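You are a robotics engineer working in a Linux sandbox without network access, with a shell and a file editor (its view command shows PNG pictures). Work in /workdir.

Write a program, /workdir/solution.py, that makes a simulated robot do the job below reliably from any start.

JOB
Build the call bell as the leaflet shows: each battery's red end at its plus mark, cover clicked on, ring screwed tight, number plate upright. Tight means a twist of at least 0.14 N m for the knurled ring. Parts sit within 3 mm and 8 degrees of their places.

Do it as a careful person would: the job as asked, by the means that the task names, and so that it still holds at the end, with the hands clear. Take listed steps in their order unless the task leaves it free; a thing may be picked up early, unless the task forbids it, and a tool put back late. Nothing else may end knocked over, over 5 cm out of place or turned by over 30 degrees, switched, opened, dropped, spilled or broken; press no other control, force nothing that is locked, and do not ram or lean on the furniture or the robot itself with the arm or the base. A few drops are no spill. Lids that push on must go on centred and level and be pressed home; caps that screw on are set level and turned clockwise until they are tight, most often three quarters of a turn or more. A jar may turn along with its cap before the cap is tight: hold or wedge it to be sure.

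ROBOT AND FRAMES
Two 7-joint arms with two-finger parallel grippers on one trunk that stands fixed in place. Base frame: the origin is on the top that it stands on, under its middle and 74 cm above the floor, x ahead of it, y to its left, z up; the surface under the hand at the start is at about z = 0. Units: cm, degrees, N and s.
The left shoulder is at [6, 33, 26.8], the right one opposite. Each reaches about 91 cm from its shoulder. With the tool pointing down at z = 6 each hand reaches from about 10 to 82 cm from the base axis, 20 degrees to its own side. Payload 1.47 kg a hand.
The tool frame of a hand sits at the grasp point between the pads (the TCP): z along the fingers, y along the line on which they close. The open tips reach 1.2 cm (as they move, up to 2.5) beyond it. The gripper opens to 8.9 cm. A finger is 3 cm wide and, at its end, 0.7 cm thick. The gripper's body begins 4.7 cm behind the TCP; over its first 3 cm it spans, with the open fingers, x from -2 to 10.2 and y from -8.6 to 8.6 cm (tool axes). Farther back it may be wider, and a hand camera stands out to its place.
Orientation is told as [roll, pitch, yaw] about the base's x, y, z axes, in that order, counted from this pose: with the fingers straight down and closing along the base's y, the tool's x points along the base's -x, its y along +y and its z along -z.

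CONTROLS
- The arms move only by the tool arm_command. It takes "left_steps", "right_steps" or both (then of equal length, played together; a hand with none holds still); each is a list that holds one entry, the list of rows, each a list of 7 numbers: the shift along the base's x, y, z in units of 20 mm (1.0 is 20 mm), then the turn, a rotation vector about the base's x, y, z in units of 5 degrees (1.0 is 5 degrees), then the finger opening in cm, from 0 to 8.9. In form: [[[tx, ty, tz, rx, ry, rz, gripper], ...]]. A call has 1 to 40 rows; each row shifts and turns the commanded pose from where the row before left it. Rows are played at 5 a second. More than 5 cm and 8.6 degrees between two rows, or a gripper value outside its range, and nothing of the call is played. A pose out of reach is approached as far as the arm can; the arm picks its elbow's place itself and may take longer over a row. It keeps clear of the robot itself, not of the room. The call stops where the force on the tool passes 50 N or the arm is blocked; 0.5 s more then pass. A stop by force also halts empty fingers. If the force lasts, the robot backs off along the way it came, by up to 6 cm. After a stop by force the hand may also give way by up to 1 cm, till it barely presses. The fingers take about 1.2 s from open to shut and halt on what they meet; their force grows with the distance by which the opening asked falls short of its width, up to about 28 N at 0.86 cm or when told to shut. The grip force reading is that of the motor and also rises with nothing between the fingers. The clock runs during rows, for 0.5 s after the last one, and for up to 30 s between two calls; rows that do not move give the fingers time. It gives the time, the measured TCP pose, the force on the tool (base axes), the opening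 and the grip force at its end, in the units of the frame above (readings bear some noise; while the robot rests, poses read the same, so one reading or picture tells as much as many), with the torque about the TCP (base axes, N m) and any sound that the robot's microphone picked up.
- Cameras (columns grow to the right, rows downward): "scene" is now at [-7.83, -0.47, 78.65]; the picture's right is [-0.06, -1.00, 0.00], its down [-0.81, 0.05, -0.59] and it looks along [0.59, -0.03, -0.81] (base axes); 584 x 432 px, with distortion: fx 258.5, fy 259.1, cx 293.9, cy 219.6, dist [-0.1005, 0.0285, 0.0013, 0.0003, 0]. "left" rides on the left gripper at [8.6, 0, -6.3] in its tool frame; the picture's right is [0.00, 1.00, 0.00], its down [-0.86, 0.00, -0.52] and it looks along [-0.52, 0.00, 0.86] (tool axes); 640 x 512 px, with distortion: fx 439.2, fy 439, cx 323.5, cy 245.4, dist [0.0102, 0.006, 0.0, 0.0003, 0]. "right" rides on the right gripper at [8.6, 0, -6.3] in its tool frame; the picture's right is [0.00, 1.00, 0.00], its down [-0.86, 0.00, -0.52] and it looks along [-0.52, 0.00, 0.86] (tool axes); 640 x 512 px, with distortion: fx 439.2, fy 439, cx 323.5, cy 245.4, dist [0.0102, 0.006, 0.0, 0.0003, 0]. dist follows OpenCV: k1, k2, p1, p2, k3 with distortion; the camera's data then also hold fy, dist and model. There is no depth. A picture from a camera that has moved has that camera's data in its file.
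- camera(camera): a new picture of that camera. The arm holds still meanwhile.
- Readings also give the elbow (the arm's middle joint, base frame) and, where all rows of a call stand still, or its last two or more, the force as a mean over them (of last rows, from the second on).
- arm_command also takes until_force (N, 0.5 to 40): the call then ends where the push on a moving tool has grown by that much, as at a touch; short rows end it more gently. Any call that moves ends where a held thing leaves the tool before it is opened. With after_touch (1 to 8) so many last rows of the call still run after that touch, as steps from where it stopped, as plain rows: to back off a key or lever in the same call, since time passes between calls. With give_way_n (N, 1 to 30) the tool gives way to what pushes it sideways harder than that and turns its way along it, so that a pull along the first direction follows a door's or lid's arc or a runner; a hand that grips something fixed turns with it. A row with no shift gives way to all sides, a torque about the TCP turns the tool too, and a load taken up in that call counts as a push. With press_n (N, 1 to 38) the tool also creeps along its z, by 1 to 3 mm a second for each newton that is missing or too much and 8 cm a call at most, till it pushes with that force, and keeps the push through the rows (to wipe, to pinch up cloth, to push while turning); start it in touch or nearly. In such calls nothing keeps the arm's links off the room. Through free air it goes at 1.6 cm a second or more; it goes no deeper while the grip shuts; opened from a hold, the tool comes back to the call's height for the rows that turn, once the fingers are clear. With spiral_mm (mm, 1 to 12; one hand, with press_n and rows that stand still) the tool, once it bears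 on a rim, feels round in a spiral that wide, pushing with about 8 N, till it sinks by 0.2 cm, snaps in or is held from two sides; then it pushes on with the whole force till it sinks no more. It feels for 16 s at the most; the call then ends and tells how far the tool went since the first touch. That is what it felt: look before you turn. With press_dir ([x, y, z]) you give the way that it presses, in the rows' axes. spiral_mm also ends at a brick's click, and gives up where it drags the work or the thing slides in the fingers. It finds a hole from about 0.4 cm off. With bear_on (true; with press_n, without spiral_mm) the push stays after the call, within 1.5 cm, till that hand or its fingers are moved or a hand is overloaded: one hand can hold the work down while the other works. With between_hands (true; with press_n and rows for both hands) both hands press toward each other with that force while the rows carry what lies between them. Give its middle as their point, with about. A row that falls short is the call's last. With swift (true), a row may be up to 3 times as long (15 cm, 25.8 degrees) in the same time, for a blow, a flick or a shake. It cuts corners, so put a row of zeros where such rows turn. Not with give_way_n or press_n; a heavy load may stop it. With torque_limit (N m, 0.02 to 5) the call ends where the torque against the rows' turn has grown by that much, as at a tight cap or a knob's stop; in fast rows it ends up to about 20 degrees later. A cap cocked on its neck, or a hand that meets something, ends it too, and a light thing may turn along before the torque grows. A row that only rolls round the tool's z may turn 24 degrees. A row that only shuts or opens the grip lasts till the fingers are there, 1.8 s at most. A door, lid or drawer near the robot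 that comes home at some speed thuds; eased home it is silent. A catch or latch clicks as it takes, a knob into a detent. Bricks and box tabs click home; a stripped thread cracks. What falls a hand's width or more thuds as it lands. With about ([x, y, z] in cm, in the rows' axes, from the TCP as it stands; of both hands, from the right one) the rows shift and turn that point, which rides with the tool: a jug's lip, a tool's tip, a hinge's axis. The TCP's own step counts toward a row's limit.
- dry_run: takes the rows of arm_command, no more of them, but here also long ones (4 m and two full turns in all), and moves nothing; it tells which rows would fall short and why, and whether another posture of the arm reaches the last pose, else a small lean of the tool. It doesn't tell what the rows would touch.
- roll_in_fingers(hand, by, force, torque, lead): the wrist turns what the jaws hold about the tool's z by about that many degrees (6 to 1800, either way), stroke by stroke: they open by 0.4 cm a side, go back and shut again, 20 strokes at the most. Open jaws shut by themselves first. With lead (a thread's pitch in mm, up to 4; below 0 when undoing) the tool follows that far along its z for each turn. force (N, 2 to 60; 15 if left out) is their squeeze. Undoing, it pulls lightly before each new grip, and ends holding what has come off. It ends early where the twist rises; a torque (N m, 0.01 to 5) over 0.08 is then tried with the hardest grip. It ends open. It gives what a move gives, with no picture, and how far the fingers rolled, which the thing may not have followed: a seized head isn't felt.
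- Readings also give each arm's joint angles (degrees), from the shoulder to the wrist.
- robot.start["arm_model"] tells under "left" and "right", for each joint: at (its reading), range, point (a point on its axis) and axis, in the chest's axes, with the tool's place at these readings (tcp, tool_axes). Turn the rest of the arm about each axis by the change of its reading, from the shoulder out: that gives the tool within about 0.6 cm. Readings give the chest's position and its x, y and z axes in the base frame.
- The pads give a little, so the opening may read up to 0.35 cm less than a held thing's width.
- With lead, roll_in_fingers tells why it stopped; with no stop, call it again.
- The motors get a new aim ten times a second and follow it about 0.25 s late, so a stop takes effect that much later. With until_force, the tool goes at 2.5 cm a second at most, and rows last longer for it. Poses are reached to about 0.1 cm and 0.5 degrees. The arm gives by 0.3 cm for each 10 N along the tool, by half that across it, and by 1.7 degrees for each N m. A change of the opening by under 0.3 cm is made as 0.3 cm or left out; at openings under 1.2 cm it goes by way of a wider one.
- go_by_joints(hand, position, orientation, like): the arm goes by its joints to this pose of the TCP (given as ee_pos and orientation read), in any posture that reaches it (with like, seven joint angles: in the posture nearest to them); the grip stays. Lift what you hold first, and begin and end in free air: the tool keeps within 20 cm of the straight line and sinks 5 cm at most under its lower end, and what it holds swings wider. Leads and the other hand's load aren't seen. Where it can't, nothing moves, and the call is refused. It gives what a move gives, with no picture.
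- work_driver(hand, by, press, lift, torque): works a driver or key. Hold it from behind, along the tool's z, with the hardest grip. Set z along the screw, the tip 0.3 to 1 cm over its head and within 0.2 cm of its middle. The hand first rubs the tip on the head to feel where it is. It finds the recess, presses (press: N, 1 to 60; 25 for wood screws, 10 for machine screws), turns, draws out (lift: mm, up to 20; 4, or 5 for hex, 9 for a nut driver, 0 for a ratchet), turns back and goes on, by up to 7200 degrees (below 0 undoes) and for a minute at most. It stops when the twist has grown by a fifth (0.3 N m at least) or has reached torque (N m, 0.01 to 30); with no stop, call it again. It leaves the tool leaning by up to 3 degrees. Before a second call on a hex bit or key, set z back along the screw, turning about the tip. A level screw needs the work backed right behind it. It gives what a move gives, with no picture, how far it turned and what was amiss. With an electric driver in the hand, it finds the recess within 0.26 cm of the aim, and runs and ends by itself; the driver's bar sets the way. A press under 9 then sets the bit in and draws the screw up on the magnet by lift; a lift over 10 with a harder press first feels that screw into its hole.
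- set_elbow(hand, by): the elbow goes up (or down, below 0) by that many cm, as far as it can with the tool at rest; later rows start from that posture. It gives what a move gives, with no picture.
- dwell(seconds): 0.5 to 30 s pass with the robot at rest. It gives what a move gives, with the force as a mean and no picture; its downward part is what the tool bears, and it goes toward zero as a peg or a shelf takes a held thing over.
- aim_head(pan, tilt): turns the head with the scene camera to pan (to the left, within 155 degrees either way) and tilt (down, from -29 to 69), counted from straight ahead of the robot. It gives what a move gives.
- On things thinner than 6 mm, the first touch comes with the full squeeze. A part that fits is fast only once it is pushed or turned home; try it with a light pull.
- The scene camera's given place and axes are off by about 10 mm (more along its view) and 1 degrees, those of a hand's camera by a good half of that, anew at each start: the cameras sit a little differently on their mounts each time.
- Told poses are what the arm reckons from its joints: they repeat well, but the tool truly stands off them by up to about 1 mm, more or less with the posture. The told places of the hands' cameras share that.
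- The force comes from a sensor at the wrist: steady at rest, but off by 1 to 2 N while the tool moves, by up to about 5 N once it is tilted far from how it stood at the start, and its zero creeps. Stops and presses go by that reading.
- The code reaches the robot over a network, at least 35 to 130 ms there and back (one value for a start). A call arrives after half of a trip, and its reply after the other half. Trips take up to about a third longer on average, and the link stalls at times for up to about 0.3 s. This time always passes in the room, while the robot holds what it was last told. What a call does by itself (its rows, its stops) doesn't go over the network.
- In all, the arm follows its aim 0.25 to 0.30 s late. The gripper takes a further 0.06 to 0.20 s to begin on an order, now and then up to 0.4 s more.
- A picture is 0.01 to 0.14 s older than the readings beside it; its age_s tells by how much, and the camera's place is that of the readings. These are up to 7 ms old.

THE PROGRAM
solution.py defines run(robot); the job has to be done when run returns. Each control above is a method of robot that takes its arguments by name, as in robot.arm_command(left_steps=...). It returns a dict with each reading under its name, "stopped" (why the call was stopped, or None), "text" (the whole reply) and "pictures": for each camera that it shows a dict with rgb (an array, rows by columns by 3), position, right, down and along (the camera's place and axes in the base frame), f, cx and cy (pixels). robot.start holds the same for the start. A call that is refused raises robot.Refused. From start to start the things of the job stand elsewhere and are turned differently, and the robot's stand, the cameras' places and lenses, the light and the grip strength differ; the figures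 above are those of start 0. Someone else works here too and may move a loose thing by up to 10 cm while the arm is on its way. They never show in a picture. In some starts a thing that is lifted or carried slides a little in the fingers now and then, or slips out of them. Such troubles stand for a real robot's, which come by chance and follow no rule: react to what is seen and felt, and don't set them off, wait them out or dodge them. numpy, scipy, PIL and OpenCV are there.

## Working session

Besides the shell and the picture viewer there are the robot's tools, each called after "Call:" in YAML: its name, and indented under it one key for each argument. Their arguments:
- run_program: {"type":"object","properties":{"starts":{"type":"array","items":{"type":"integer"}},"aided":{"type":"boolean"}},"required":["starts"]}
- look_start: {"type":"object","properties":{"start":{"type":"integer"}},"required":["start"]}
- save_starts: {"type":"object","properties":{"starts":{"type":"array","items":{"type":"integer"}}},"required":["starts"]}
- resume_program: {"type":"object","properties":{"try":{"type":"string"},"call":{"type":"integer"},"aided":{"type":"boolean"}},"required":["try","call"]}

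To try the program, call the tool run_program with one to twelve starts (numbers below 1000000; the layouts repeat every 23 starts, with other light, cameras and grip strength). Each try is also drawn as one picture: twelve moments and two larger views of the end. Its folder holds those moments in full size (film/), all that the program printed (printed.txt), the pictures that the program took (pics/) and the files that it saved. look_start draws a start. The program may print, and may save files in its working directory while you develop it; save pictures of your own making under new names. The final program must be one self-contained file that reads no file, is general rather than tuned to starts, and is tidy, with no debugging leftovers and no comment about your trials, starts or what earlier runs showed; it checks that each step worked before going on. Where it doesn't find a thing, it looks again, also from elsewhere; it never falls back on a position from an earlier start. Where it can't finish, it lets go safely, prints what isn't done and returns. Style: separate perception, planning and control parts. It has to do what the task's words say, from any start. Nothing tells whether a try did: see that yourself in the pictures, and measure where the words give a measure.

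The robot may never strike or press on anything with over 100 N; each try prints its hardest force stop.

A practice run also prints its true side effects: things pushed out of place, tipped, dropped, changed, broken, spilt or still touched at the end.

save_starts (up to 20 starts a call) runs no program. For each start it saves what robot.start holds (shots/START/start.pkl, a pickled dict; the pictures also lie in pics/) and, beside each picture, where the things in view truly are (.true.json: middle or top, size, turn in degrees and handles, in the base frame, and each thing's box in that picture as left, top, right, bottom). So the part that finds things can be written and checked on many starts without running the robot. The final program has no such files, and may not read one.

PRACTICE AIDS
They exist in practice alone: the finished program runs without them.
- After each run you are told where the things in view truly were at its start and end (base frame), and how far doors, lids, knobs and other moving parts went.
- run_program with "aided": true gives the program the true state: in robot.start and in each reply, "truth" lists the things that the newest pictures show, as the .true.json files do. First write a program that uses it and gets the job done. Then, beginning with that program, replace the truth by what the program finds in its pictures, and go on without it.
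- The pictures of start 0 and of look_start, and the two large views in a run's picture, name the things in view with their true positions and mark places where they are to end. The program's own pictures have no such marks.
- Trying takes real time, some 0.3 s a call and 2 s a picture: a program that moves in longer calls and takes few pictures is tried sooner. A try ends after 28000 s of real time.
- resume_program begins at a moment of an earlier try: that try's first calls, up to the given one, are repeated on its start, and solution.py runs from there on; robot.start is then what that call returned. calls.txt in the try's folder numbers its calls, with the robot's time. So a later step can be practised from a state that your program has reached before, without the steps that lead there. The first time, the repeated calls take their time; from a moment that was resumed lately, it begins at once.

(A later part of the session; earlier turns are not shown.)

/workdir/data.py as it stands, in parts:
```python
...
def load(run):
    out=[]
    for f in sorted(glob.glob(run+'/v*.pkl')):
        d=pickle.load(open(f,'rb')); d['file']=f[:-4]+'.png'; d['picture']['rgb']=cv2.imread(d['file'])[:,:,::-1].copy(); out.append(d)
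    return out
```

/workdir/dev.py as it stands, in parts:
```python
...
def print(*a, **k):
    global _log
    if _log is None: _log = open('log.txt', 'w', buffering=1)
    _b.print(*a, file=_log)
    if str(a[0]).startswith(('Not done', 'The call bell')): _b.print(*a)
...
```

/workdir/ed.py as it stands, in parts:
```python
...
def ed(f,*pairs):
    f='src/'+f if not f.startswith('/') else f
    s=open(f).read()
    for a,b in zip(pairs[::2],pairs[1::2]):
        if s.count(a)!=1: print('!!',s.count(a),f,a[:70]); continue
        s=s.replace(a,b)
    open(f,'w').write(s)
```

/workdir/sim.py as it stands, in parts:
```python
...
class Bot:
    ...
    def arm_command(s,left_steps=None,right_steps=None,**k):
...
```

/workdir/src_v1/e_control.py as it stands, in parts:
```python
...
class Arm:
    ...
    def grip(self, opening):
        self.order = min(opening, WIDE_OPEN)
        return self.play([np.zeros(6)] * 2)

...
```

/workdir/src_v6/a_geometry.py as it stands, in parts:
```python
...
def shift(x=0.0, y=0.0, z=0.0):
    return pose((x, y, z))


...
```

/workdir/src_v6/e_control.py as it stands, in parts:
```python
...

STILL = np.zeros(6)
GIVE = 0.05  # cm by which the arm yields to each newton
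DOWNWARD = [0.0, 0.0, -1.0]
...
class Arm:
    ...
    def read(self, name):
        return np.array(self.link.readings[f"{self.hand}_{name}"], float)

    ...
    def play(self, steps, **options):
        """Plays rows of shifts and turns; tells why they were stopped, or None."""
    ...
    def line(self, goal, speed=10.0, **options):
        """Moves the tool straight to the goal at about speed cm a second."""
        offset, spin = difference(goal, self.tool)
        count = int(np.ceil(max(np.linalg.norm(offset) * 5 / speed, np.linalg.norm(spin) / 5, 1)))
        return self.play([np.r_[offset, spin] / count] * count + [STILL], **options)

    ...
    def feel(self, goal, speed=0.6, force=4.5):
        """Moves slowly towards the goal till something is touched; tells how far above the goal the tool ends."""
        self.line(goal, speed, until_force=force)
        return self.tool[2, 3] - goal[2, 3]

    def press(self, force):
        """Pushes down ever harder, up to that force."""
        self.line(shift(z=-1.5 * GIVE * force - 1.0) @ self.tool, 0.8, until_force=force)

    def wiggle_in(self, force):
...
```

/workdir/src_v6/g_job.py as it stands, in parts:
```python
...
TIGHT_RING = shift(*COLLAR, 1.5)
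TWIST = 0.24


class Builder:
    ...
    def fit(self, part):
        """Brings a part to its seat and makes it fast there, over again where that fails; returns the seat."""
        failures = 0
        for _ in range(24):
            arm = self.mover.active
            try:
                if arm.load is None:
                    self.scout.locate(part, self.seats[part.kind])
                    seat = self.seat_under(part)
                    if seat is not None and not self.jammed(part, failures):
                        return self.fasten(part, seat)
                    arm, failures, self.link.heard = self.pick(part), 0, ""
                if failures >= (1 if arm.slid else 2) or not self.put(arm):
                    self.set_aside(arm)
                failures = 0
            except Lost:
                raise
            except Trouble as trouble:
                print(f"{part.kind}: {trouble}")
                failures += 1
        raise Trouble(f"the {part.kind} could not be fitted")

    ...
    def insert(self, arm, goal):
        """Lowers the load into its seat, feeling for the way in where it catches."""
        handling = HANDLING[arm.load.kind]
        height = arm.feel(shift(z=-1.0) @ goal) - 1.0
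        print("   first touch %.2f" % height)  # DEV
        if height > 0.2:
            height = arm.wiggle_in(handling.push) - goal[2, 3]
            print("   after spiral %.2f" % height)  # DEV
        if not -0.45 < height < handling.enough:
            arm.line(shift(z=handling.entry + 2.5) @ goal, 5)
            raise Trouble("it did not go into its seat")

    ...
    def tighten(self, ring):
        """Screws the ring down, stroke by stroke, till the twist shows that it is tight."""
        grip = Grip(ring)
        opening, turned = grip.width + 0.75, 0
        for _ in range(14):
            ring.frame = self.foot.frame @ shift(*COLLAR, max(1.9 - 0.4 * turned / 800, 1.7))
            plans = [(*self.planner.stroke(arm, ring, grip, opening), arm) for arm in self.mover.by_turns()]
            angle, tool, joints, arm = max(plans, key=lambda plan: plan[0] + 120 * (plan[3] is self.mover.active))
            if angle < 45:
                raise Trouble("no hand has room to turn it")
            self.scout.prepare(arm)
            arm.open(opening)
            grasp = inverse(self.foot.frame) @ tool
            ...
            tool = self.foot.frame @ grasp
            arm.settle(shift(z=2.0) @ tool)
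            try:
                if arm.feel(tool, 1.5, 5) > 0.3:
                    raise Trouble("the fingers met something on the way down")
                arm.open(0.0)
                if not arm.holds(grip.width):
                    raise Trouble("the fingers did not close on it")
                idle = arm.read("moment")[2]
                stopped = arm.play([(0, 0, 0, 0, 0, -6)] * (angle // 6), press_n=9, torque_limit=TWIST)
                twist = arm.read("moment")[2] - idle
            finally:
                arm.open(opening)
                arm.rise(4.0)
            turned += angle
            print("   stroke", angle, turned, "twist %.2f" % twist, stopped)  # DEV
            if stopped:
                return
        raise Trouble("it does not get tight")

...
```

```bash
cd /workdir && cat e47.py && python e47.py 028 029 030 2>&1 | cut -c1-170 | tail -40; ls | head -80 | tr '\n' ' '
```

```text
"""ring and cover results: python e47.py prefixes"""
import re,glob,sys
for f in sorted(sum([glob.glob('runs/%s*/log.txt'%p) for p in sys.argv[1:]],[])):
    L=open(f).read().split('\n'); s=f[5:8]+'_'+f[14:-8]; turned=0; kind=''
    for i,l in enumerate(L):
        if l.startswith('locate'): kind=l.split()[1]
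        if 'torque_limit' in l: m=re.search(r'stopped in row (\d+) \(\w+ hand\): (.{14})',l); z=eval(re.search(r'\[.*?\]',l).group(0))[2]; row=m
        if l.startswith('   stroke'):
            a=l.split(); turned+=6*int(row.group(1)) if row else int(a[1])
            if row: s+=' ring %d %s %s'%(turned,a[4],row.group(2))
        if l.startswith('   pressed'): s+=' %s%s%s'%(kind[0],l.split()[1],'*' if 'snap' in l else '')
    print(s)
028_100 b0.04 b0.03 c0.03* ring 720 -0.20 the torque gre
028_101 b0.02 b0.02 c0.00* ring 726 -0.20 the torque gre
028_102 b0.04 b0.05 c0.04* ring 729 -0.20 the torque gre
028_103 b0.00 b0.00 c0.02* ring 720 -0.20 the torque gre
028_104 b0.07 b0.07 c0.09* ring 720 -0.23 the torque gre
028_105 b0.05 b0.04 c0.04* ring 726 -0.21 the torque gre
028_106 b0.00 b0.00 c0.01* ring 732 -0.24 the torque gre
028_107 b0.03 b0.06 c0.05* ring 738 -0.15 the torque gre
028_108 b0.02
028_109 b0.02 b0.01 c0.01* ring 720 -0.02 the torque gre
028_110 b0.01 b0.01 c0.03* ring 720 -0.22 the torque gre
028_111 b-0.04 b-0.02 c-0.02* ring 726 -0.24 the torque gre
029_108 b0.04 b0.00 c0.03* ring 720 -0.24 the torque gre
029_112 b0.03 b0.02 c0.01* ring 738 -0.21 the torque gre
029_113 b0.00 b0.00 c0.00* ring 720 -0.22 the torque gre
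029_114 b0.04 b0.03 c0.06* ring 726 -0.12 the torque gre
029_115 b0.06 b0.06 c0.05* ring 726 -0.20 the torque gre
029_116 b0.04 b0.02 c0.04* ring 726 -0.23 the torque gre
029_117 b0.06 b0.07 c0.08* ring 726 -0.25 the torque gre
029_118 b0.04 b0.05 c0.03* ring 720 -0.25 the torque gre
029_119 b0.06
029_120 b0.02 b0.00 c0.02* ring 726 -0.24 the torque gre
029_121 b0.04 b0.05 c0.04* ring 720 -0.22 the torque gre
029_122 b0.13 b0.13
030_119 b0.03 b0.01 c0.02* ring 720 -0.25 the torque gre
030_122 b0.13 b0.13 c0.14* ring 720 -0.21 the torque gre
030_123 b-0.07 b-0.08 c-0.07* ring 720 -0.19 the torque gre
030_124 b0.04 b0.02 c0.04* ring 726 -0.22 the torque gre
030_125 b0.06 b0.05 c0.04* ring 726 -0.23 the torque gre
030_126 b0.01 b0.00 c0.00* ring 720 -0.23 the torque gre
030_127 b0.01 b-0.01 c0.02* ring 726 -0.04 the torque gre
030_128 b0.03 b0.04 c0.04* ring 720 -0.23 the torque gre
030_129 b0.02 b0.02 c0.02* ring 720 -0.17 the torque gre
030_130 b0.04 b0.02 c0.04* ring 720 -0.21 the torque gre
030_131 b0.02 b0.01 c0.01* ring 726 -0.20 the torque gre
030_132 b-0.09 b-0.10 c-0.09* ring 720 -0.22 the torque gre
ALL __pycache__ an1.py an2.py an3.py build.sh bundle.py cal.pkl collect.py colours.pkl data.py dev.py dev_drop.py e1.py e10.py e11.py e12.py e13.py e14.py e15.py e16.py e17.py e18.py e19.py e2.py e20.py e21.py e22.py e23.py e3.py e30.py e31.py e32.py e33.py e34.py e35.py e4.py e40.py e41.py e42.py e43.py e44.py e45.py e46.py e47.py e5.py e6.py e7.py e8.py e9.py ed.py kin0.py lab.py lg.py mont.py o1.txt o2.txt p1.py pics runs sc.py shots show.py sim.py solution.py src src_v1 src_v2 src_v3 src_v4 src_v5 src_v6 st.py start0 t.py t2.py t3.py t4.py t5.py t6.py 
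```

```bash
cd /workdir && ls runs | tail -5; for r in 028*109 029*114 030*127 030*126; do echo == $r; grep -B4 "the torque gre" runs/$r/log.txt | grep -v stroke | tail -9 | cut -c1-330; done; cat runs/030*127/printed.txt | tail -20 | cut -c1-300
```

```text
030_start128
030_start129
030_start130
030_start131
030_start132
== 028*109
   #288 t454 cpu0.2 ar l [52.59, 9.67, 6.64] [-0.1, 0.1, -59.7] F [0.2, -0.6, -0.4] Mz -0.01 w 6.44 {'until_force': 12} 
   #289 t455 cpu0.0 ar l [52.59, 9.53, 6.62] [0.3, -0.1, -59.2] F [0.4, -0.6, -0.4] Mz -0.01 w 6.44 {'until_force': 12} 
   #290 t457 cpu0.0 ar l [52.57, 9.58, 4.58] [-0.2, 0.1, -59.7] F [0.2, -0.4, -0.5] Mz -0.02 w 6.44 {'until_force': 5} 
   #291 t459 cpu0.0 ar l [52.59, 9.57, 4.6] [-0.1, 0.1, -59.7] F [0.2, -0.4, -0.2] Mz -0.02 w 5.41  
   #292 t463 cpu0.0 ar l [52.66, 9.54, 4.54] [-0.1, 0.1, -145.5] F [-0.2, -0.4, 0.2] Mz -0.04 w 5.41 {'press_n': 9, 'torque_limit': 0.24} ['stopped in row 15 (left hand): the torque grew by the amount asked; the commanded pose is now the measured one']
   #293 t464 cpu0.0 ar l [52.66, 9.54, 4.53] [-0.1, 0.1, -145.5] F [0.3, -0.4, -0.2] Mz 0.0 w 6.44  
   #294 t466 cpu0.0 ar l [52.61, 9.5, 8.57] [-0.1, 0.1, -145.5] F [0.4, -0.6, -0.5] Mz -0.02 w 6.44  
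== 029*114
   #291 t475 cpu0.0 ar l [51.46, 16.75, 6.57] [-0.3, 0.0, -49.4] F [0.2, -0.7, 0.5] Mz 0.0 w 6.44 {'until_force': 12} 
   #292 t476 cpu0.0 ar l [51.41, 16.84, 6.66] [0.1, -0.3, -49.4] F [0.0, -0.8, 0.3] Mz 0.0 w 6.44 {'until_force': 12} 
   #293 t478 cpu0.0 ar l [51.37, 16.72, 4.67] [0.4, 0.2, -48.9] F [-0.5, -1.0, 0.6] Mz 0.01 w 6.44 {'until_force': 5} 
   #294 t479 cpu0.0 ar l [51.38, 16.75, 4.66] [0.2, 0.3, -48.9] F [0.1, -0.5, 0.8] Mz 0.02 w 5.44  
   #295 t484 cpu0.0 ar l [51.44, 16.77, 4.58] [0.3, 0.3, -138.4] F [1.1, -0.7, 0.6] Mz -0.1 w 5.44 {'press_n': 9, 'torque_limit': 0.24} ['stopped in row 16 (left hand): the torque grew by the amount asked; the commanded pose is now the measured one']
   #296 t485 cpu0.0 ar l [51.44, 16.77, 4.58] [0.3, 0.3, -137.9] F [0.3, -1.1, 0.4] Mz 0.01 w 6.44  
   #297 t486 cpu0.0 ar l [51.43, 16.7, 8.59] [0.3, 0.4, -137.9] F [0.3, -0.7, 0.5] Mz 0.0 w 6.44  
== 030*127
   #286 t473 cpu0.0 ar l [54.62, 7.88, 6.57] [0.0, 0.0, -159.6] F [0.4, 0.1, 0.1] Mz 0.01 w 6.45 {'until_force': 12} 
   #287 t474 cpu0.0 ar l [54.48, 8.02, 6.59] [0.0, 0.0, -159.6] F [0.3, 0.2, 0.1] Mz 0.01 w 6.45 {'until_force': 12} 
   #288 t476 cpu0.0 ar l [54.56, 7.95, 4.63] [0.0, 0.0, -159.6] F [0.2, -0.5, -0.1] Mz 0.02 w 6.45 {'until_force': 5} 
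   #289 t478 cpu0.0 ar l [54.56, 7.98, 4.64] [0.0, 0.0, -159.5] F [-0.2, 0.0, 0.3] Mz 0.03 w 5.42  
   #290 t482 cpu0.0 ar l [54.62, 8.04, 4.58] [-0.1, 0.0, 110.6] F [0.3, 0.0, 0.4] Mz -0.01 w 5.42 {'press_n': 9, 'torque_limit': 0.24} ['stopped in row 16 (left hand): the torque grew by the amount asked; the commanded pose is now the measured one']
   #291 t483 cpu0.0 ar l [54.61, 8.04, 4.58] [-0.1, 0.0, 111.1] F [0.2, 0.3, 0.2] Mz 0.01 w 6.45  
   #292 t485 cpu0.0 ar l [54.62, 8.06, 8.57] [-0.1, 0.0, 111.1] F [0.2, 0.0, 0.0] Mz 0.01 w 6.45  
== 030*126
   #303 t502 cpu0.2 ar l [44.51, 15.47, 6.6] [-0.1, -0.3, -151.3] F [0.1, 0.2, -0.6] Mz -0.01 w 6.53 {'until_force': 12} 
   #304 t503 cpu0.0 ar l [44.42, 15.35, 6.6] [0.0, 0.2, -151.3] F [0.0, 0.4, -0.5] Mz -0.01 w 6.53 {'until_force': 12} 
   #305 t505 cpu0.0 ar l [44.45, 15.3, 4.76] [0.1, 0.2, -151.3] F [0.1, 0.3, -0.3] Mz -0.01 w 6.53 {'until_force': 5} ['stopped in row 8 (left hand): TOUCHt']
   #306 t507 cpu0.0 ar l [44.44, 15.32, 4.8] [0.0, 0.2, -151.3] F [0.0, 0.0, -0.4] Mz -0.01 w 5.6  
   #307 t511 cpu0.0 ar l [44.46, 15.33, 4.75] [0.1, 0.2, 123.2] F [0.6, 0.7, 0.0] Mz -0.24 w 5.6 {'press_n': 9, 'torque_limit': 0.24} ['stopped in row 15 (left hand): the torque grew by the amount asked; the commanded pose is now the measured one']
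   #308 t512 cpu0.0 ar l [44.45, 15.34, 4.73] [0.1, 0.2, 123.5] F [0.2, 0.5, -0.7] Mz 0.0 w 6.53  
   #309 t514 cpu0.0 ar l [44.47, 15.35, 8.74] [0.1, 0.3, 123.5] F [-0.1, 0.2, -0.7] Mz -0.01 w 6.53  
The call bell is built.
```

```bash
cd /workdir && grep -n "" runs/028_start109/calls.txt | sed -n '288,296p' | cut -c1-200; cat > solution.py <<'EOF'
def run(robot):
    r = robot.start
    print(r['left_orientation'], r['left_moment'], r['left_grip_width'])
    for k in range(10):
        r = robot.arm_command(left_steps=[[[0,0,0,0,0,-0.1,0.0],[0,0,0,0,0,0,0.0],[0,0,0,0,0,0,0.0]]])
        print(k, r['left_orientation'], r['left_moment'], r['left_ee_pos'], [l for l in r['text'].split('\n') if l.startswith('heard')])
        if r['left_moment'][2] < -0.33: break
    robot.arm_command(left_steps=[[[0,0,0,0,0,0,6.44],[0,0,0,0,0,0,6.44],[0,0,1,0,0,0,6.44],[0,0,1,0,0,0,6.44]]])
EOF
```

```text
288:288 453.7 s arm_command
289:289 454.7 s arm_command
290:290 456.9 s arm_command
291:291 459.0 s arm_command
292:292 462.9 s arm_command
293:293 464.3 s arm_command
294:294 465.9 s arm_command
295:295 468.4 s go_by_joints
296:296 469.3 s go_by_joints
```

Call:
resume_program:
  try: "028_start109"
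  call: 292

```text
start 109: the program ran to its end; ended at 477 s after 11 calls; force stops 0; side effects: none; picture: runs/031_start109/film.png
truly, at the start (base frame, cm): call bell foot middle [52.9, 5.7, 1.4], turned -104.0 degrees; bell battery middle [36.7, 15.4, 1.7], turned -170.0 degrees; bell battery middle [27.7, 14.3, 1.7], turned -107.0 degrees; radio module middle [68.1, 20.4, 1.8], turned 152.0 degrees; bell button middle [74.4, 7.1, 1.8], turned -93.0 degrees; table number plate middle [69.8, 2.6, 4.0], turned 180.0 degrees; battery cover middle [32.1, 3.5, 2.1], turned -116.0 degrees; knurled ring middle [67.5, 7.4, 2.1], turned -96.0 degrees; call bell leaflet middle [44.2, -16.1, 13.3], turned 173.0 degrees; battery board middle [35.1, 10.1, 0.9], turned -170.0 degrees; bell parts board middle [69.9, 10.1, 1.0], turned 180.0 degrees
truly, at the end (base frame, cm): call bell foot middle [52.8, 5.6, 1.4], turned -105.0 degrees; bell battery middle [50.4, 1.0, 2.4], turned 75.0 degrees; radio module middle [52.7, 9.5, 2.5], turned 114.0 degrees; bell button middle [52.6, 9.4, 3.8], turned -71.0 degrees; table number plate middle [69.8, 2.6, 4.0], turned 180.0 degrees; battery cover middle [50.7, 2.3, 2.5], turned -105.0 degrees; knurled ring middle [52.6, 9.5, 2.6], turned -75.0 degrees; bell parts board middle [69.9, 10.1, 1.0], turned 180.0 degrees; battery board middle [35.1, 10.1, 0.9], turned -170.0 degrees; call bell leaflet middle [44.2, -16.1, 13.3], turned 173.0 degrees
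[-0.1, 0.1, -145.5] [0.04, -0.01, -0.04] 5.41
0 [-0.1, 0.1, -145.6] [0.05, -0.01, 0.2] [52.67, 9.55, 4.55] []
1 [-0.1, 0.1, -145.6] [0.05, 0.01, 0.19] [52.67, 9.55, 4.55] []
2 [-0.1, 0.1, -146.3] [0.04, 0.0, 0.21] [52.67, 9.55, 4.55] []
3 [-0.1, 0.1, -146.8] [0.04, 0.0, 0.24] [52.67, 9.55, 4.55] []
4 [-0.1, 0.1, -147.4] [0.07, -0.01, 0.24] [52.67, 9.55, 4.55] []
5 [-0.1, 0.1, -148.0] [0.05, -0.02, 0.21] [52.67, 9.55, 4.55] []
6 [-0.1, 0.1, -148.1] [0.05, 0.0, 0.21] [52.67, 9.55, 4.55] []
7 [-0.1, 0.1, -148.6] [0.06, 0.0, 0.23] [52.68, 9.55, 4.55] []
8 [-0.1, 0.1, -149.2] [0.05, 0.02, 0.23] [52.68, 9.55, 4.55] []
9 [-0.1, 0.1, -149.8] [0.05, 0.01, 0.23] [52.68, 9.55, 4.55] []
```

```bash
cd /workdir && grep -E "refit foot|   foot |^stock" runs/028_start109/log.txt | cut -c1-140 | tail -22; cat > solution.py <<'EOF'
def run(robot):
    r = robot.start
    for k in range(10):
        r = robot.arm_command(left_steps=[[[0,0,0,0,0,-0.15,0.0]]*2+[[0,0,0,0,0,0,0.0]]*2])
        print(k, r['left_orientation'], r['left_moment'], r['left_ee_pos'], [l for l in r['text'].split('\n') if l.startswith('heard')])
        if r['left_moment'][2] > 0.36: break
    robot.arm_command(left_steps=[[[0,0,0,0,0,0,6.44],[0,0,0,0,0,0,6.44],[0,0,1,0,0,0,6.44],[0,0,1,0,0,0,6.44]]])
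EOF
```

```text
   refit foot [0.77 0.87] [-0.09 -0.03 -0.02 -0.01 -0.02 -0.57]
   refit foot [0.85 0.77] [ 0.01 -0.03 -0.05  0.    0.    0.06]
   foot [0.82 0.77] change [ 0.01 -0.    0.02 -0.08 -0.12  0.03]
   foot [0.81 0.75] change [-0.01 -0.01  0.01 -0.04 -0.11 -0.02]
   refit foot [0.69 0.9 ] [-0.04  0.04 -0.04 -0.    0.01 -0.1 ]
   refit foot [0.95 0.98] [ 0.03 -0.02 -0.01  0.01  0.01 -0.01]
   foot [0.84 0.79] change [-0.01 -0.02 -0.03  0.05 -0.03  0.02]
   foot [0.76 0.71] change [-0.01  0.01 -0.02  0.02 -0.03 -0.06]
   refit foot [0.82 0.78] [ 0.01 -0.   -0.01 -0.01 -0.02  0.03]
   foot [0.76 0.7 ] change [-0.03  0.02  0.    0.02 -0.   -0.03]
   foot [0.78 0.73] change [ 0.01 -0.01 -0.    0.   -0.03  0.06]
   refit foot [0.83 0.81] [ 0.03  0.01  0.    0.01 -0.02 -0.04]
   foot [0.76 0.72] change [-0.05 -0.01  0.01  0.05 -0.06 -0.09]
   foot [0.7  0.61] change [-0.02  0.02  0.02  0.06 -0.02  0.07]
   refit foot [0.72 0.8 ] [ 0.07 -0.03 -0.02  0.01  0.   -0.19]
   foot [0.92 0.86] change [-0.03  0.03  0.01 -0.02 -0.08  0.03]
   foot [0.91 0.82] change [ 0.02  0.01  0.02 -0.03 -0.08 -0.06]
   foot [0.91 0.86] change [-0.02 -0.01  0.02 -0.03 -0.09 -0.01]
   foot [0.87 0.82] change [ 0.01 -0.01  0.02 -0.01 -0.08 -0.03]
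   foot [0.98 0.93] change [ 0.08 -0.02 -0.01 -0.   -0.02  0.05]
   foot [0.92 0.87] change [-0.02  0.01  0.01  0.01 -0.02 -0.03]
   refit foot [0.8  0.76] [-0.   -0.03 -0.01 -0.   -0.    0.03]
```

Call:
resume_program:
  try: "028_start109"
  call: 292

```text
start 109: the program ran to its end; ended at 472 s after 6 calls; force stops 0; side effects: none; picture: runs/032_start109/film.png
truly, at the start (base frame, cm): call bell foot middle [52.9, 5.7, 1.4], turned -104.0 degrees; bell battery middle [36.7, 15.4, 1.7], turned -170.0 degrees; bell battery middle [27.7, 14.3, 1.7], turned -107.0 degrees; radio module middle [68.1, 20.4, 1.8], turned 152.0 degrees; bell button middle [74.4, 7.1, 1.8], turned -93.0 degrees; table number plate middle [69.8, 2.6, 4.0], turned 180.0 degrees; battery cover middle [32.1, 3.5, 2.1], turned -116.0 degrees; knurled ring middle [67.5, 7.4, 2.1], turned -96.0 degrees; call bell leaflet middle [44.2, -16.1, 13.3], turned 173.0 degrees; battery board middle [35.1, 10.1, 0.9], turned -170.0 degrees; bell parts board middle [69.9, 10.1, 1.0], turned 180.0 degrees
truly, at the end (base frame, cm): call bell foot middle [52.8, 5.6, 1.4], turned -105.0 degrees; bell button middle [52.6, 9.4, 3.8], turned -71.0 degrees; table number plate middle [69.8, 2.6, 4.0], turned 180.0 degrees; battery cover middle [50.7, 2.3, 2.5], turned -105.0 degrees; knurled ring middle [52.6, 9.5, 2.6], turned -77.0 degrees; bell parts board middle [69.9, 10.1, 1.0], turned 180.0 degrees; battery board middle [35.1, 10.1, 0.9], turned -170.0 degrees; call bell leaflet middle [44.2, -16.1, 13.3], turned 173.0 degrees
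0 [-0.1, 0.1, -146.2] [0.05, 0.0, 0.23] [52.67, 9.55, 4.55] []
1 [-0.1, 0.1, -147.7] [0.09, 0.0, 0.24] [52.67, 9.55, 4.55] []
2 [-0.1, 0.1, -149.3] [0.06, -0.02, 0.23] [52.67, 9.55, 4.55] []
3 [-0.1, 0.1, -150.7] [0.07, -0.01, 0.21] [52.67, 9.55, 4.55] []
4 [-0.1, 0.1, -152.1] [0.05, -0.01, 0.4] [52.68, 9.54, 4.54] []
```

```bash
cd /workdir && cat > p1.py <<'EOF'
from ed import ed
ed('e_control.py',
'''        self.line(shift(z=-1.5 * GIVE * force - 1.0) @ self.tool, 0.8, until_force=force)
''',
'''        self.line(shift(z=-1.5 * GIVE * force - 0.9) @ self.tool, 0.5, until_force=force)

    def screw(self, angle, limit):
        """Turns clockwise with a light push; where the twist comes to the limit, nips up and tells the twist that is left."""
        idle = self.read("moment")[2]
        if not self.play([6 * CLOCKWISE] * (angle // 6), press_n=9, torque_limit=limit):
            return None
        for _ in range(3):
            if self.read("moment")[2] - idle < 1.2 * limit:
                self.play([0.6 * CLOCKWISE] * 2 + [STILL] * 2)
        return self.read("moment")[2] - idle
''',
'''STILL = np.zeros(6)
''',
'''STILL, CLOCKWISE = np.zeros(6), np.array([0.0, 0, 0, 0, 0, -1])
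''')
ed('g_job.py',
'''                idle = arm.read("moment")[2]
                stopped = arm.play([(0, 0, 0, 0, 0, -6)] * (angle // 6), press_n=9, torque_limit=TWIST)
                twist = arm.read("moment")[2] - idle
''',
'''                twist = arm.screw(angle, TWIST_LIMIT)
''',
'''            print("   stroke", angle, turned, "twist %.2f" % twist, stopped)  # DEV
            if stopped:
                return
''',
'''            print("   stroke", angle, turned, "twist %.2f" % (twist or 0))  # DEV
            if twist is not None:
                if twist > TIGHT_TWIST or at_limit:
                    return
                at_limit = True
''',
'''        opening, turned = grip.width + 0.75, 0
''',
'''        opening, turned, at_limit = grip.width + 0.75, 0, False
''',
'''"""Screws the ring down, stroke by stroke, till the twist shows that it is tight."""''',
'''"""Screws the ring down, stroke by stroke, till it stands a firm twist or has twice brought the twist to its limit."""''',
'''TWIST = 0.24
''',
'''TIGHT_TWIST, TWIST_LIMIT = 0.17, 0.24  # N m
''',
'''        height = arm.feel(shift(z=-1.0) @ goal) - 1.0
''',
'''        height = touch = arm.feel(shift(z=-1.0) @ goal) - 1.0
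''',
'''        if not -0.45 < height < handling.enough:
''',
'''        sunk_in = arm.load.kind == "plate" and 0.8 < touch - height < 1.2 and height < 0.8
        if not (sunk_in or -0.45 < height < handling.enough):
''',
'''    except Trouble as trouble:
        print(f"Not done:''',
'''    except Exception as trouble:
        print(f"Not done:''')
EOF
python p1.py; for r in 030_start125 030_start127 030_start128 029_start117; do echo == $r; awk '/^locate plate/{f=1} f' runs/$r/log.txt | grep -E "first touch|after spiral|spiral_mm|^plate|misfit" | cut -c1-330; done
```

```text
== 030_start125
   misfit 21.65 -0.34 85.7
   first touch 1.41
   #342 t569 cpu0.0 ar l [41.32, 8.76, 6.49] [0.0, 0.2, 83.6] F [-0.1, 0.6, 0.9] Mz 0.0 w 0.47 {'press_n': 16, 'press_dir': [0.0, 0.0, -1.0], 'spiral_mm': 2.5} ['the left tool went since the first touch: [-0.04, -0.16, -0.98]', 'stopped in row 10 (left hand): it sank and bears again, or is held from two sides; the commanded pose
   after spiral 0.43
plate: it did not go into its seat
   first touch 1.29
   #355 t598 cpu0.0 ar l [41.35, 8.49, 6.92] [1.3, 0.7, 83.6] F [-2.7, 3.5, 7.6] Mz 0.16 w 0.53 {'press_n': 16, 'press_dir': [0.0, 0.0, -1.0], 'spiral_mm': 2.5} ['the left tool went since the first touch: [0.0, -0.13, -0.39]']
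   after spiral 0.86
plate: it did not go into its seat
   first touch 1.06
   #377 t632 cpu0.0 ar l [41.22, 9.14, 6.59] [-0.3, 9.2, 83.8] F [0.4, 0.4, 0.3] Mz -0.01 w 0.47 {'press_n': 16, 'press_dir': [0.0, 0.0, -1.0], 'spiral_mm': 2.5} ['the left tool went since the first touch: [-0.08, 0.22, -0.5]', 'stopped in row 10 (left hand): it sank and bears again, or is held from two sides; the commanded pose
   after spiral 0.55
plate: it did not go into its seat
   first touch 1.06
   #386 t648 cpu0.0 ar l [41.25, 9.17, 6.55] [-0.3, 9.3, 83.4] F [0.4, 0.6, 0.3] Mz -0.02 w 0.47 {'press_n': 16, 'press_dir': [0.0, 0.0, -1.0], 'spiral_mm': 2.5} ['the left tool went since the first touch: [-0.04, 0.23, -0.53]', 'stopped in row 10 (left hand): it sank and bears again, or is held from two sides; the commanded pos
   after spiral 0.51
plate: it did not go into its seat
   first touch 0.85
   #406 t679 cpu0.0 ar l [41.2, 8.8, 6.01] [-0.9, 0.4, 84.2] F [-0.3, 0.0, 0.8] Mz -0.04 w 0.47 {'press_n': 16, 'press_dir': [0.0, 0.0, -1.0], 'spiral_mm': 2.5} ['the left tool went since the first touch: [-0.02, 0.1, -0.96]', 'stopped in row 10 (left hand): it sank and bears again, or is held from two sides; the commanded pose 
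   after spiral -0.14
   misfit 0.06 -0.04 0.1
== 030_start127
   misfit 25.36 -0.35 63.0
plate: the left hand met something on its way
plate: the left hand met something on its way
plate: the plate slipped out of the fingers
   misfit 9.80 -1.40 0.0
   first touch 0.94
   #357 t568 cpu0.0 ar l [48.64, 9.53, 6.06] [0.3, 0.2, 110.1] F [0.1, 0.4, 0.8] Mz 0.02 w 0.47 {'press_n': 16, 'press_dir': [0.0, 0.0, -1.0], 'spiral_mm': 2.5} ['the left tool went since the first touch: [0.01, -0.09, -0.97]', 'stopped in row 10 (left hand): it sank and bears again, or is held from two sides; the commanded pose
   after spiral -0.03
   misfit 0.06 0.03 0.3
== 030_start128
   misfit 18.47 -0.33 87.4
   first touch 0.51
   #323 t536 cpu0.0 ar l [54.29, 10.88, 6.69] [-0.5, 11.2, -76.5] F [-8.6, -1.1, 8.9] Mz 0.35 w 0.52 {'press_n': 16, 'press_dir': [0.0, 0.0, -1.0], 'spiral_mm': 2.5} ['the left tool went since the first touch: [-0.11, 0.18, -0.06]']
   after spiral 0.42
plate: it did not go into its seat
   first touch 1.46
   #336 t552 cpu0.0 ar l [54.28, 10.7, 6.73] [-0.3, 12.3, -75.8] F [-1.1, 1.1, 0.2] Mz 0.0 w 0.49 {'press_n': 16, 'press_dir': [0.0, 0.0, -1.0], 'spiral_mm': 2.5} ['the left tool went since the first touch: [0.01, -0.08, -0.83]', 'stopped in row 10 (left hand): it sank and bears again, or is held from two sides; the commanded po
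   after spiral 0.46
plate: it did not go into its seat
   first touch 1.04
   #357 t582 cpu0.0 ar l [54.21, 10.91, 6.26] [-0.3, 12.2, -74.8] F [-0.1, 0.8, -0.3] Mz 0.02 w 0.49 {'press_n': 16, 'press_dir': [0.0, 0.0, -1.0], 'spiral_mm': 2.5} ['the left tool went since the first touch: [-0.1, 0.17, -0.99]', 'stopped in row 10 (left hand): it sank and bears again, or is held from two sides; the commanded 
   after spiral 0.05
   misfit 0.04 0.06 0.3
== 029_start117
   misfit 25.83 -0.54 32.0
plate: the left hand met something on its way
plate: the left hand met something on its way
   first touch 1.08
   #360 t589 cpu0.0 ar l [23.4, 0.18, 7.15] [0.6, 1.3, -127.6] F [0.4, 2.1, 8.3] Mz -0.03 w 0.49 {'press_n': 16, 'press_dir': [0.0, 0.0, -1.0], 'spiral_mm': 2.5} ['the left tool went since the first touch: [0.21, 0.03, -0.02]']
   after spiral 1.05
plate: it did not go into its seat
   first touch 1.07
   #369 t603 cpu0.0 ar l [23.37, 0.56, 6.1] [-0.2, 0.9, -127.3] F [-0.6, 0.0, 0.0] Mz 0.0 w 0.49 {'press_n': 16, 'press_dir': [0.0, 0.0, -1.0], 'spiral_mm': 2.5} ['the left tool went since the first touch: [0.26, 0.33, -1.05]', 'stopped in row 10 (left hand): it sank and bears again, or is held from two sides; the commanded pose
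   after spiral -0.00
   misfit 0.04 -0.10 0.2
```

```bash
cd /workdir && grep -h "# DEV" src/*.py | cut -c1-200; echo; for n in 110 120 125 130; do echo $n $(cat src/*.py | grep -v "# DEV" | awk -v n=$n 'length>n' | wc -l); done; grep -n "" src/*.py | grep -v "# DEV" | awk -F: '{l=$0; sub(/^[^:]*:[^:]*:/,"",l); if (length(l)>120) print $1":"$2":"length(l)}' | tr '\n' ' '
```

```text
    print("calibrate", np.array([f[0] for f in fits]), np.r_[difference(camera.error, np.eye(4))].round(4).tolist())  # DEV
        print("   level %.2f %.2f tilt %.1f" % (flat_share, share, angle_between(best.frame[:3, 2], UP)))  # DEV
    print("   imprint", part.kind, "%.2f" % share, len(points), (np.abs(turned[:, 1]) > 0.5).sum())  # DEV
    print("   load", part.kind, "steady %.2f" % steady, np.array([f[0] for f in fits]), "change", offset, spin)  # DEV
    print("   foot", np.array([f[0] for f in fits]), "change", np.r_[difference(fit.frame, foot.frame)])  # DEV
        print("stock", [(t.kind, t.middle.round(1).tolist(), round(yaw_of(t.frame)), round(t.score, 2)) for t in things])  # DEV
            print("again", thing.kind, [(t.middle.round(1).tolist(), round(t.score, 2)) for t in found])  # DEV
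            print("locate", part.kind, part.middle, "yaw %.1f tilt %.1f" % (yaw_of(part.frame), angle_between(part.frame[:3, 2], UP)), scores)  # DEV
                        print("   board", board.middle, yaw_of(board.frame))  # DEV
        print("   refit", thing.kind, shares, np.r_[difference(fit.frame, thing.frame)])  # DEV
        print("   check", part.kind, "%.2f" % share, np.r_[difference(seen.frame, part.frame)])  # DEV
            print("   misfit %.2f %.2f %.1f" % (side, height, angle))  # DEV
        print("plans", [(p.arm.hand, round(p.cost, 1), p.grip.cost) for p in plans[:4]])  # DEV
        print("   placing %.1f" % cost)  # DEV
        print("   first touch %.2f" % height)  # DEV
            print("   after spiral %.2f" % height)  # DEV
        print("   touch %.2f" % (arm.feel(shift(z=-0.3) @ tool) - 0.3))  # DEV
        print("   pressed %.2f" % (arm.tool[2, 3] - tool[2, 3]), self.link.heard)  # DEV
        print("   misfit %.2f %.2f %.1f" % (side, height, angle))  # DEV
            print("   stroke", angle, turned, "twist %.2f" % (twist or 0))  # DEV

110 153
120 59
125 29
130 6
src/b_models.py:62:121 src/b_models.py:72:121 src/b_models.py:86:128 src/b_models.py:92:122 src/b_models.py:107:128 src/b_models.py:115:128 src/b_models.py:116:135 src/b_models.py:124:123 src/b_models.py:126:123 src/b_models.py:127:122 src/b_models.py:133:128 src/b_models.py:211:132 src/b_models.py:239:128 src/b_models.py:240:121 src/b_models.py:254:122 src/b_models.py:269:130 src/b_models.py:281:122 src/c2_search.py:28:127 src/c2_search.py:29:126 src/c2_search.py:34:127 src/c2_search.py:62:133 src/c2_search.py:75:121 src/c2_search.py:152:127 src/c2_search.py:166:126 src/c3_scene.py:38:121 src/c3_scene.py:114:127 src/c3_scene.py:123:122 src/c3_scene.py:170:127 src/c3_scene.py:179:125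 src/c3_scene.py:251:123 src/c3_scene.py:267:130 src/d_planning.py:26:125 src/d_planning.py:41:143 src/d_planning.py:63:128 src/d_planning.py:95:129 src/d_planning.py:184:121 src/d_planning.py:214:125 src/d_planning.py:321:121 src/d_planning.py:324:132 src/d_planning.py:332:122 src/d_planning.py:333:127 src/d_planning.py:334:127 src/d_planning.py:347:123 src/d_planning.py:383:130 src/d_planning.py:389:122 src/d_planning.py:392:125 src/e_control.py:81:123 src/e_control.py:83:125 src/e_control.py:120:126 src/f_scout.py:33:122 src/f_scout.py:41:126 src/f_scout.py:94:121 src/f_scout.py:117:121 src/f_scout.py:137:147 src/f_scout.py:218:129 src/g_job.py:55:122 src/g_job.py:70:125 src/g_job.py:150:124 src/g_job.py:210:126 
```

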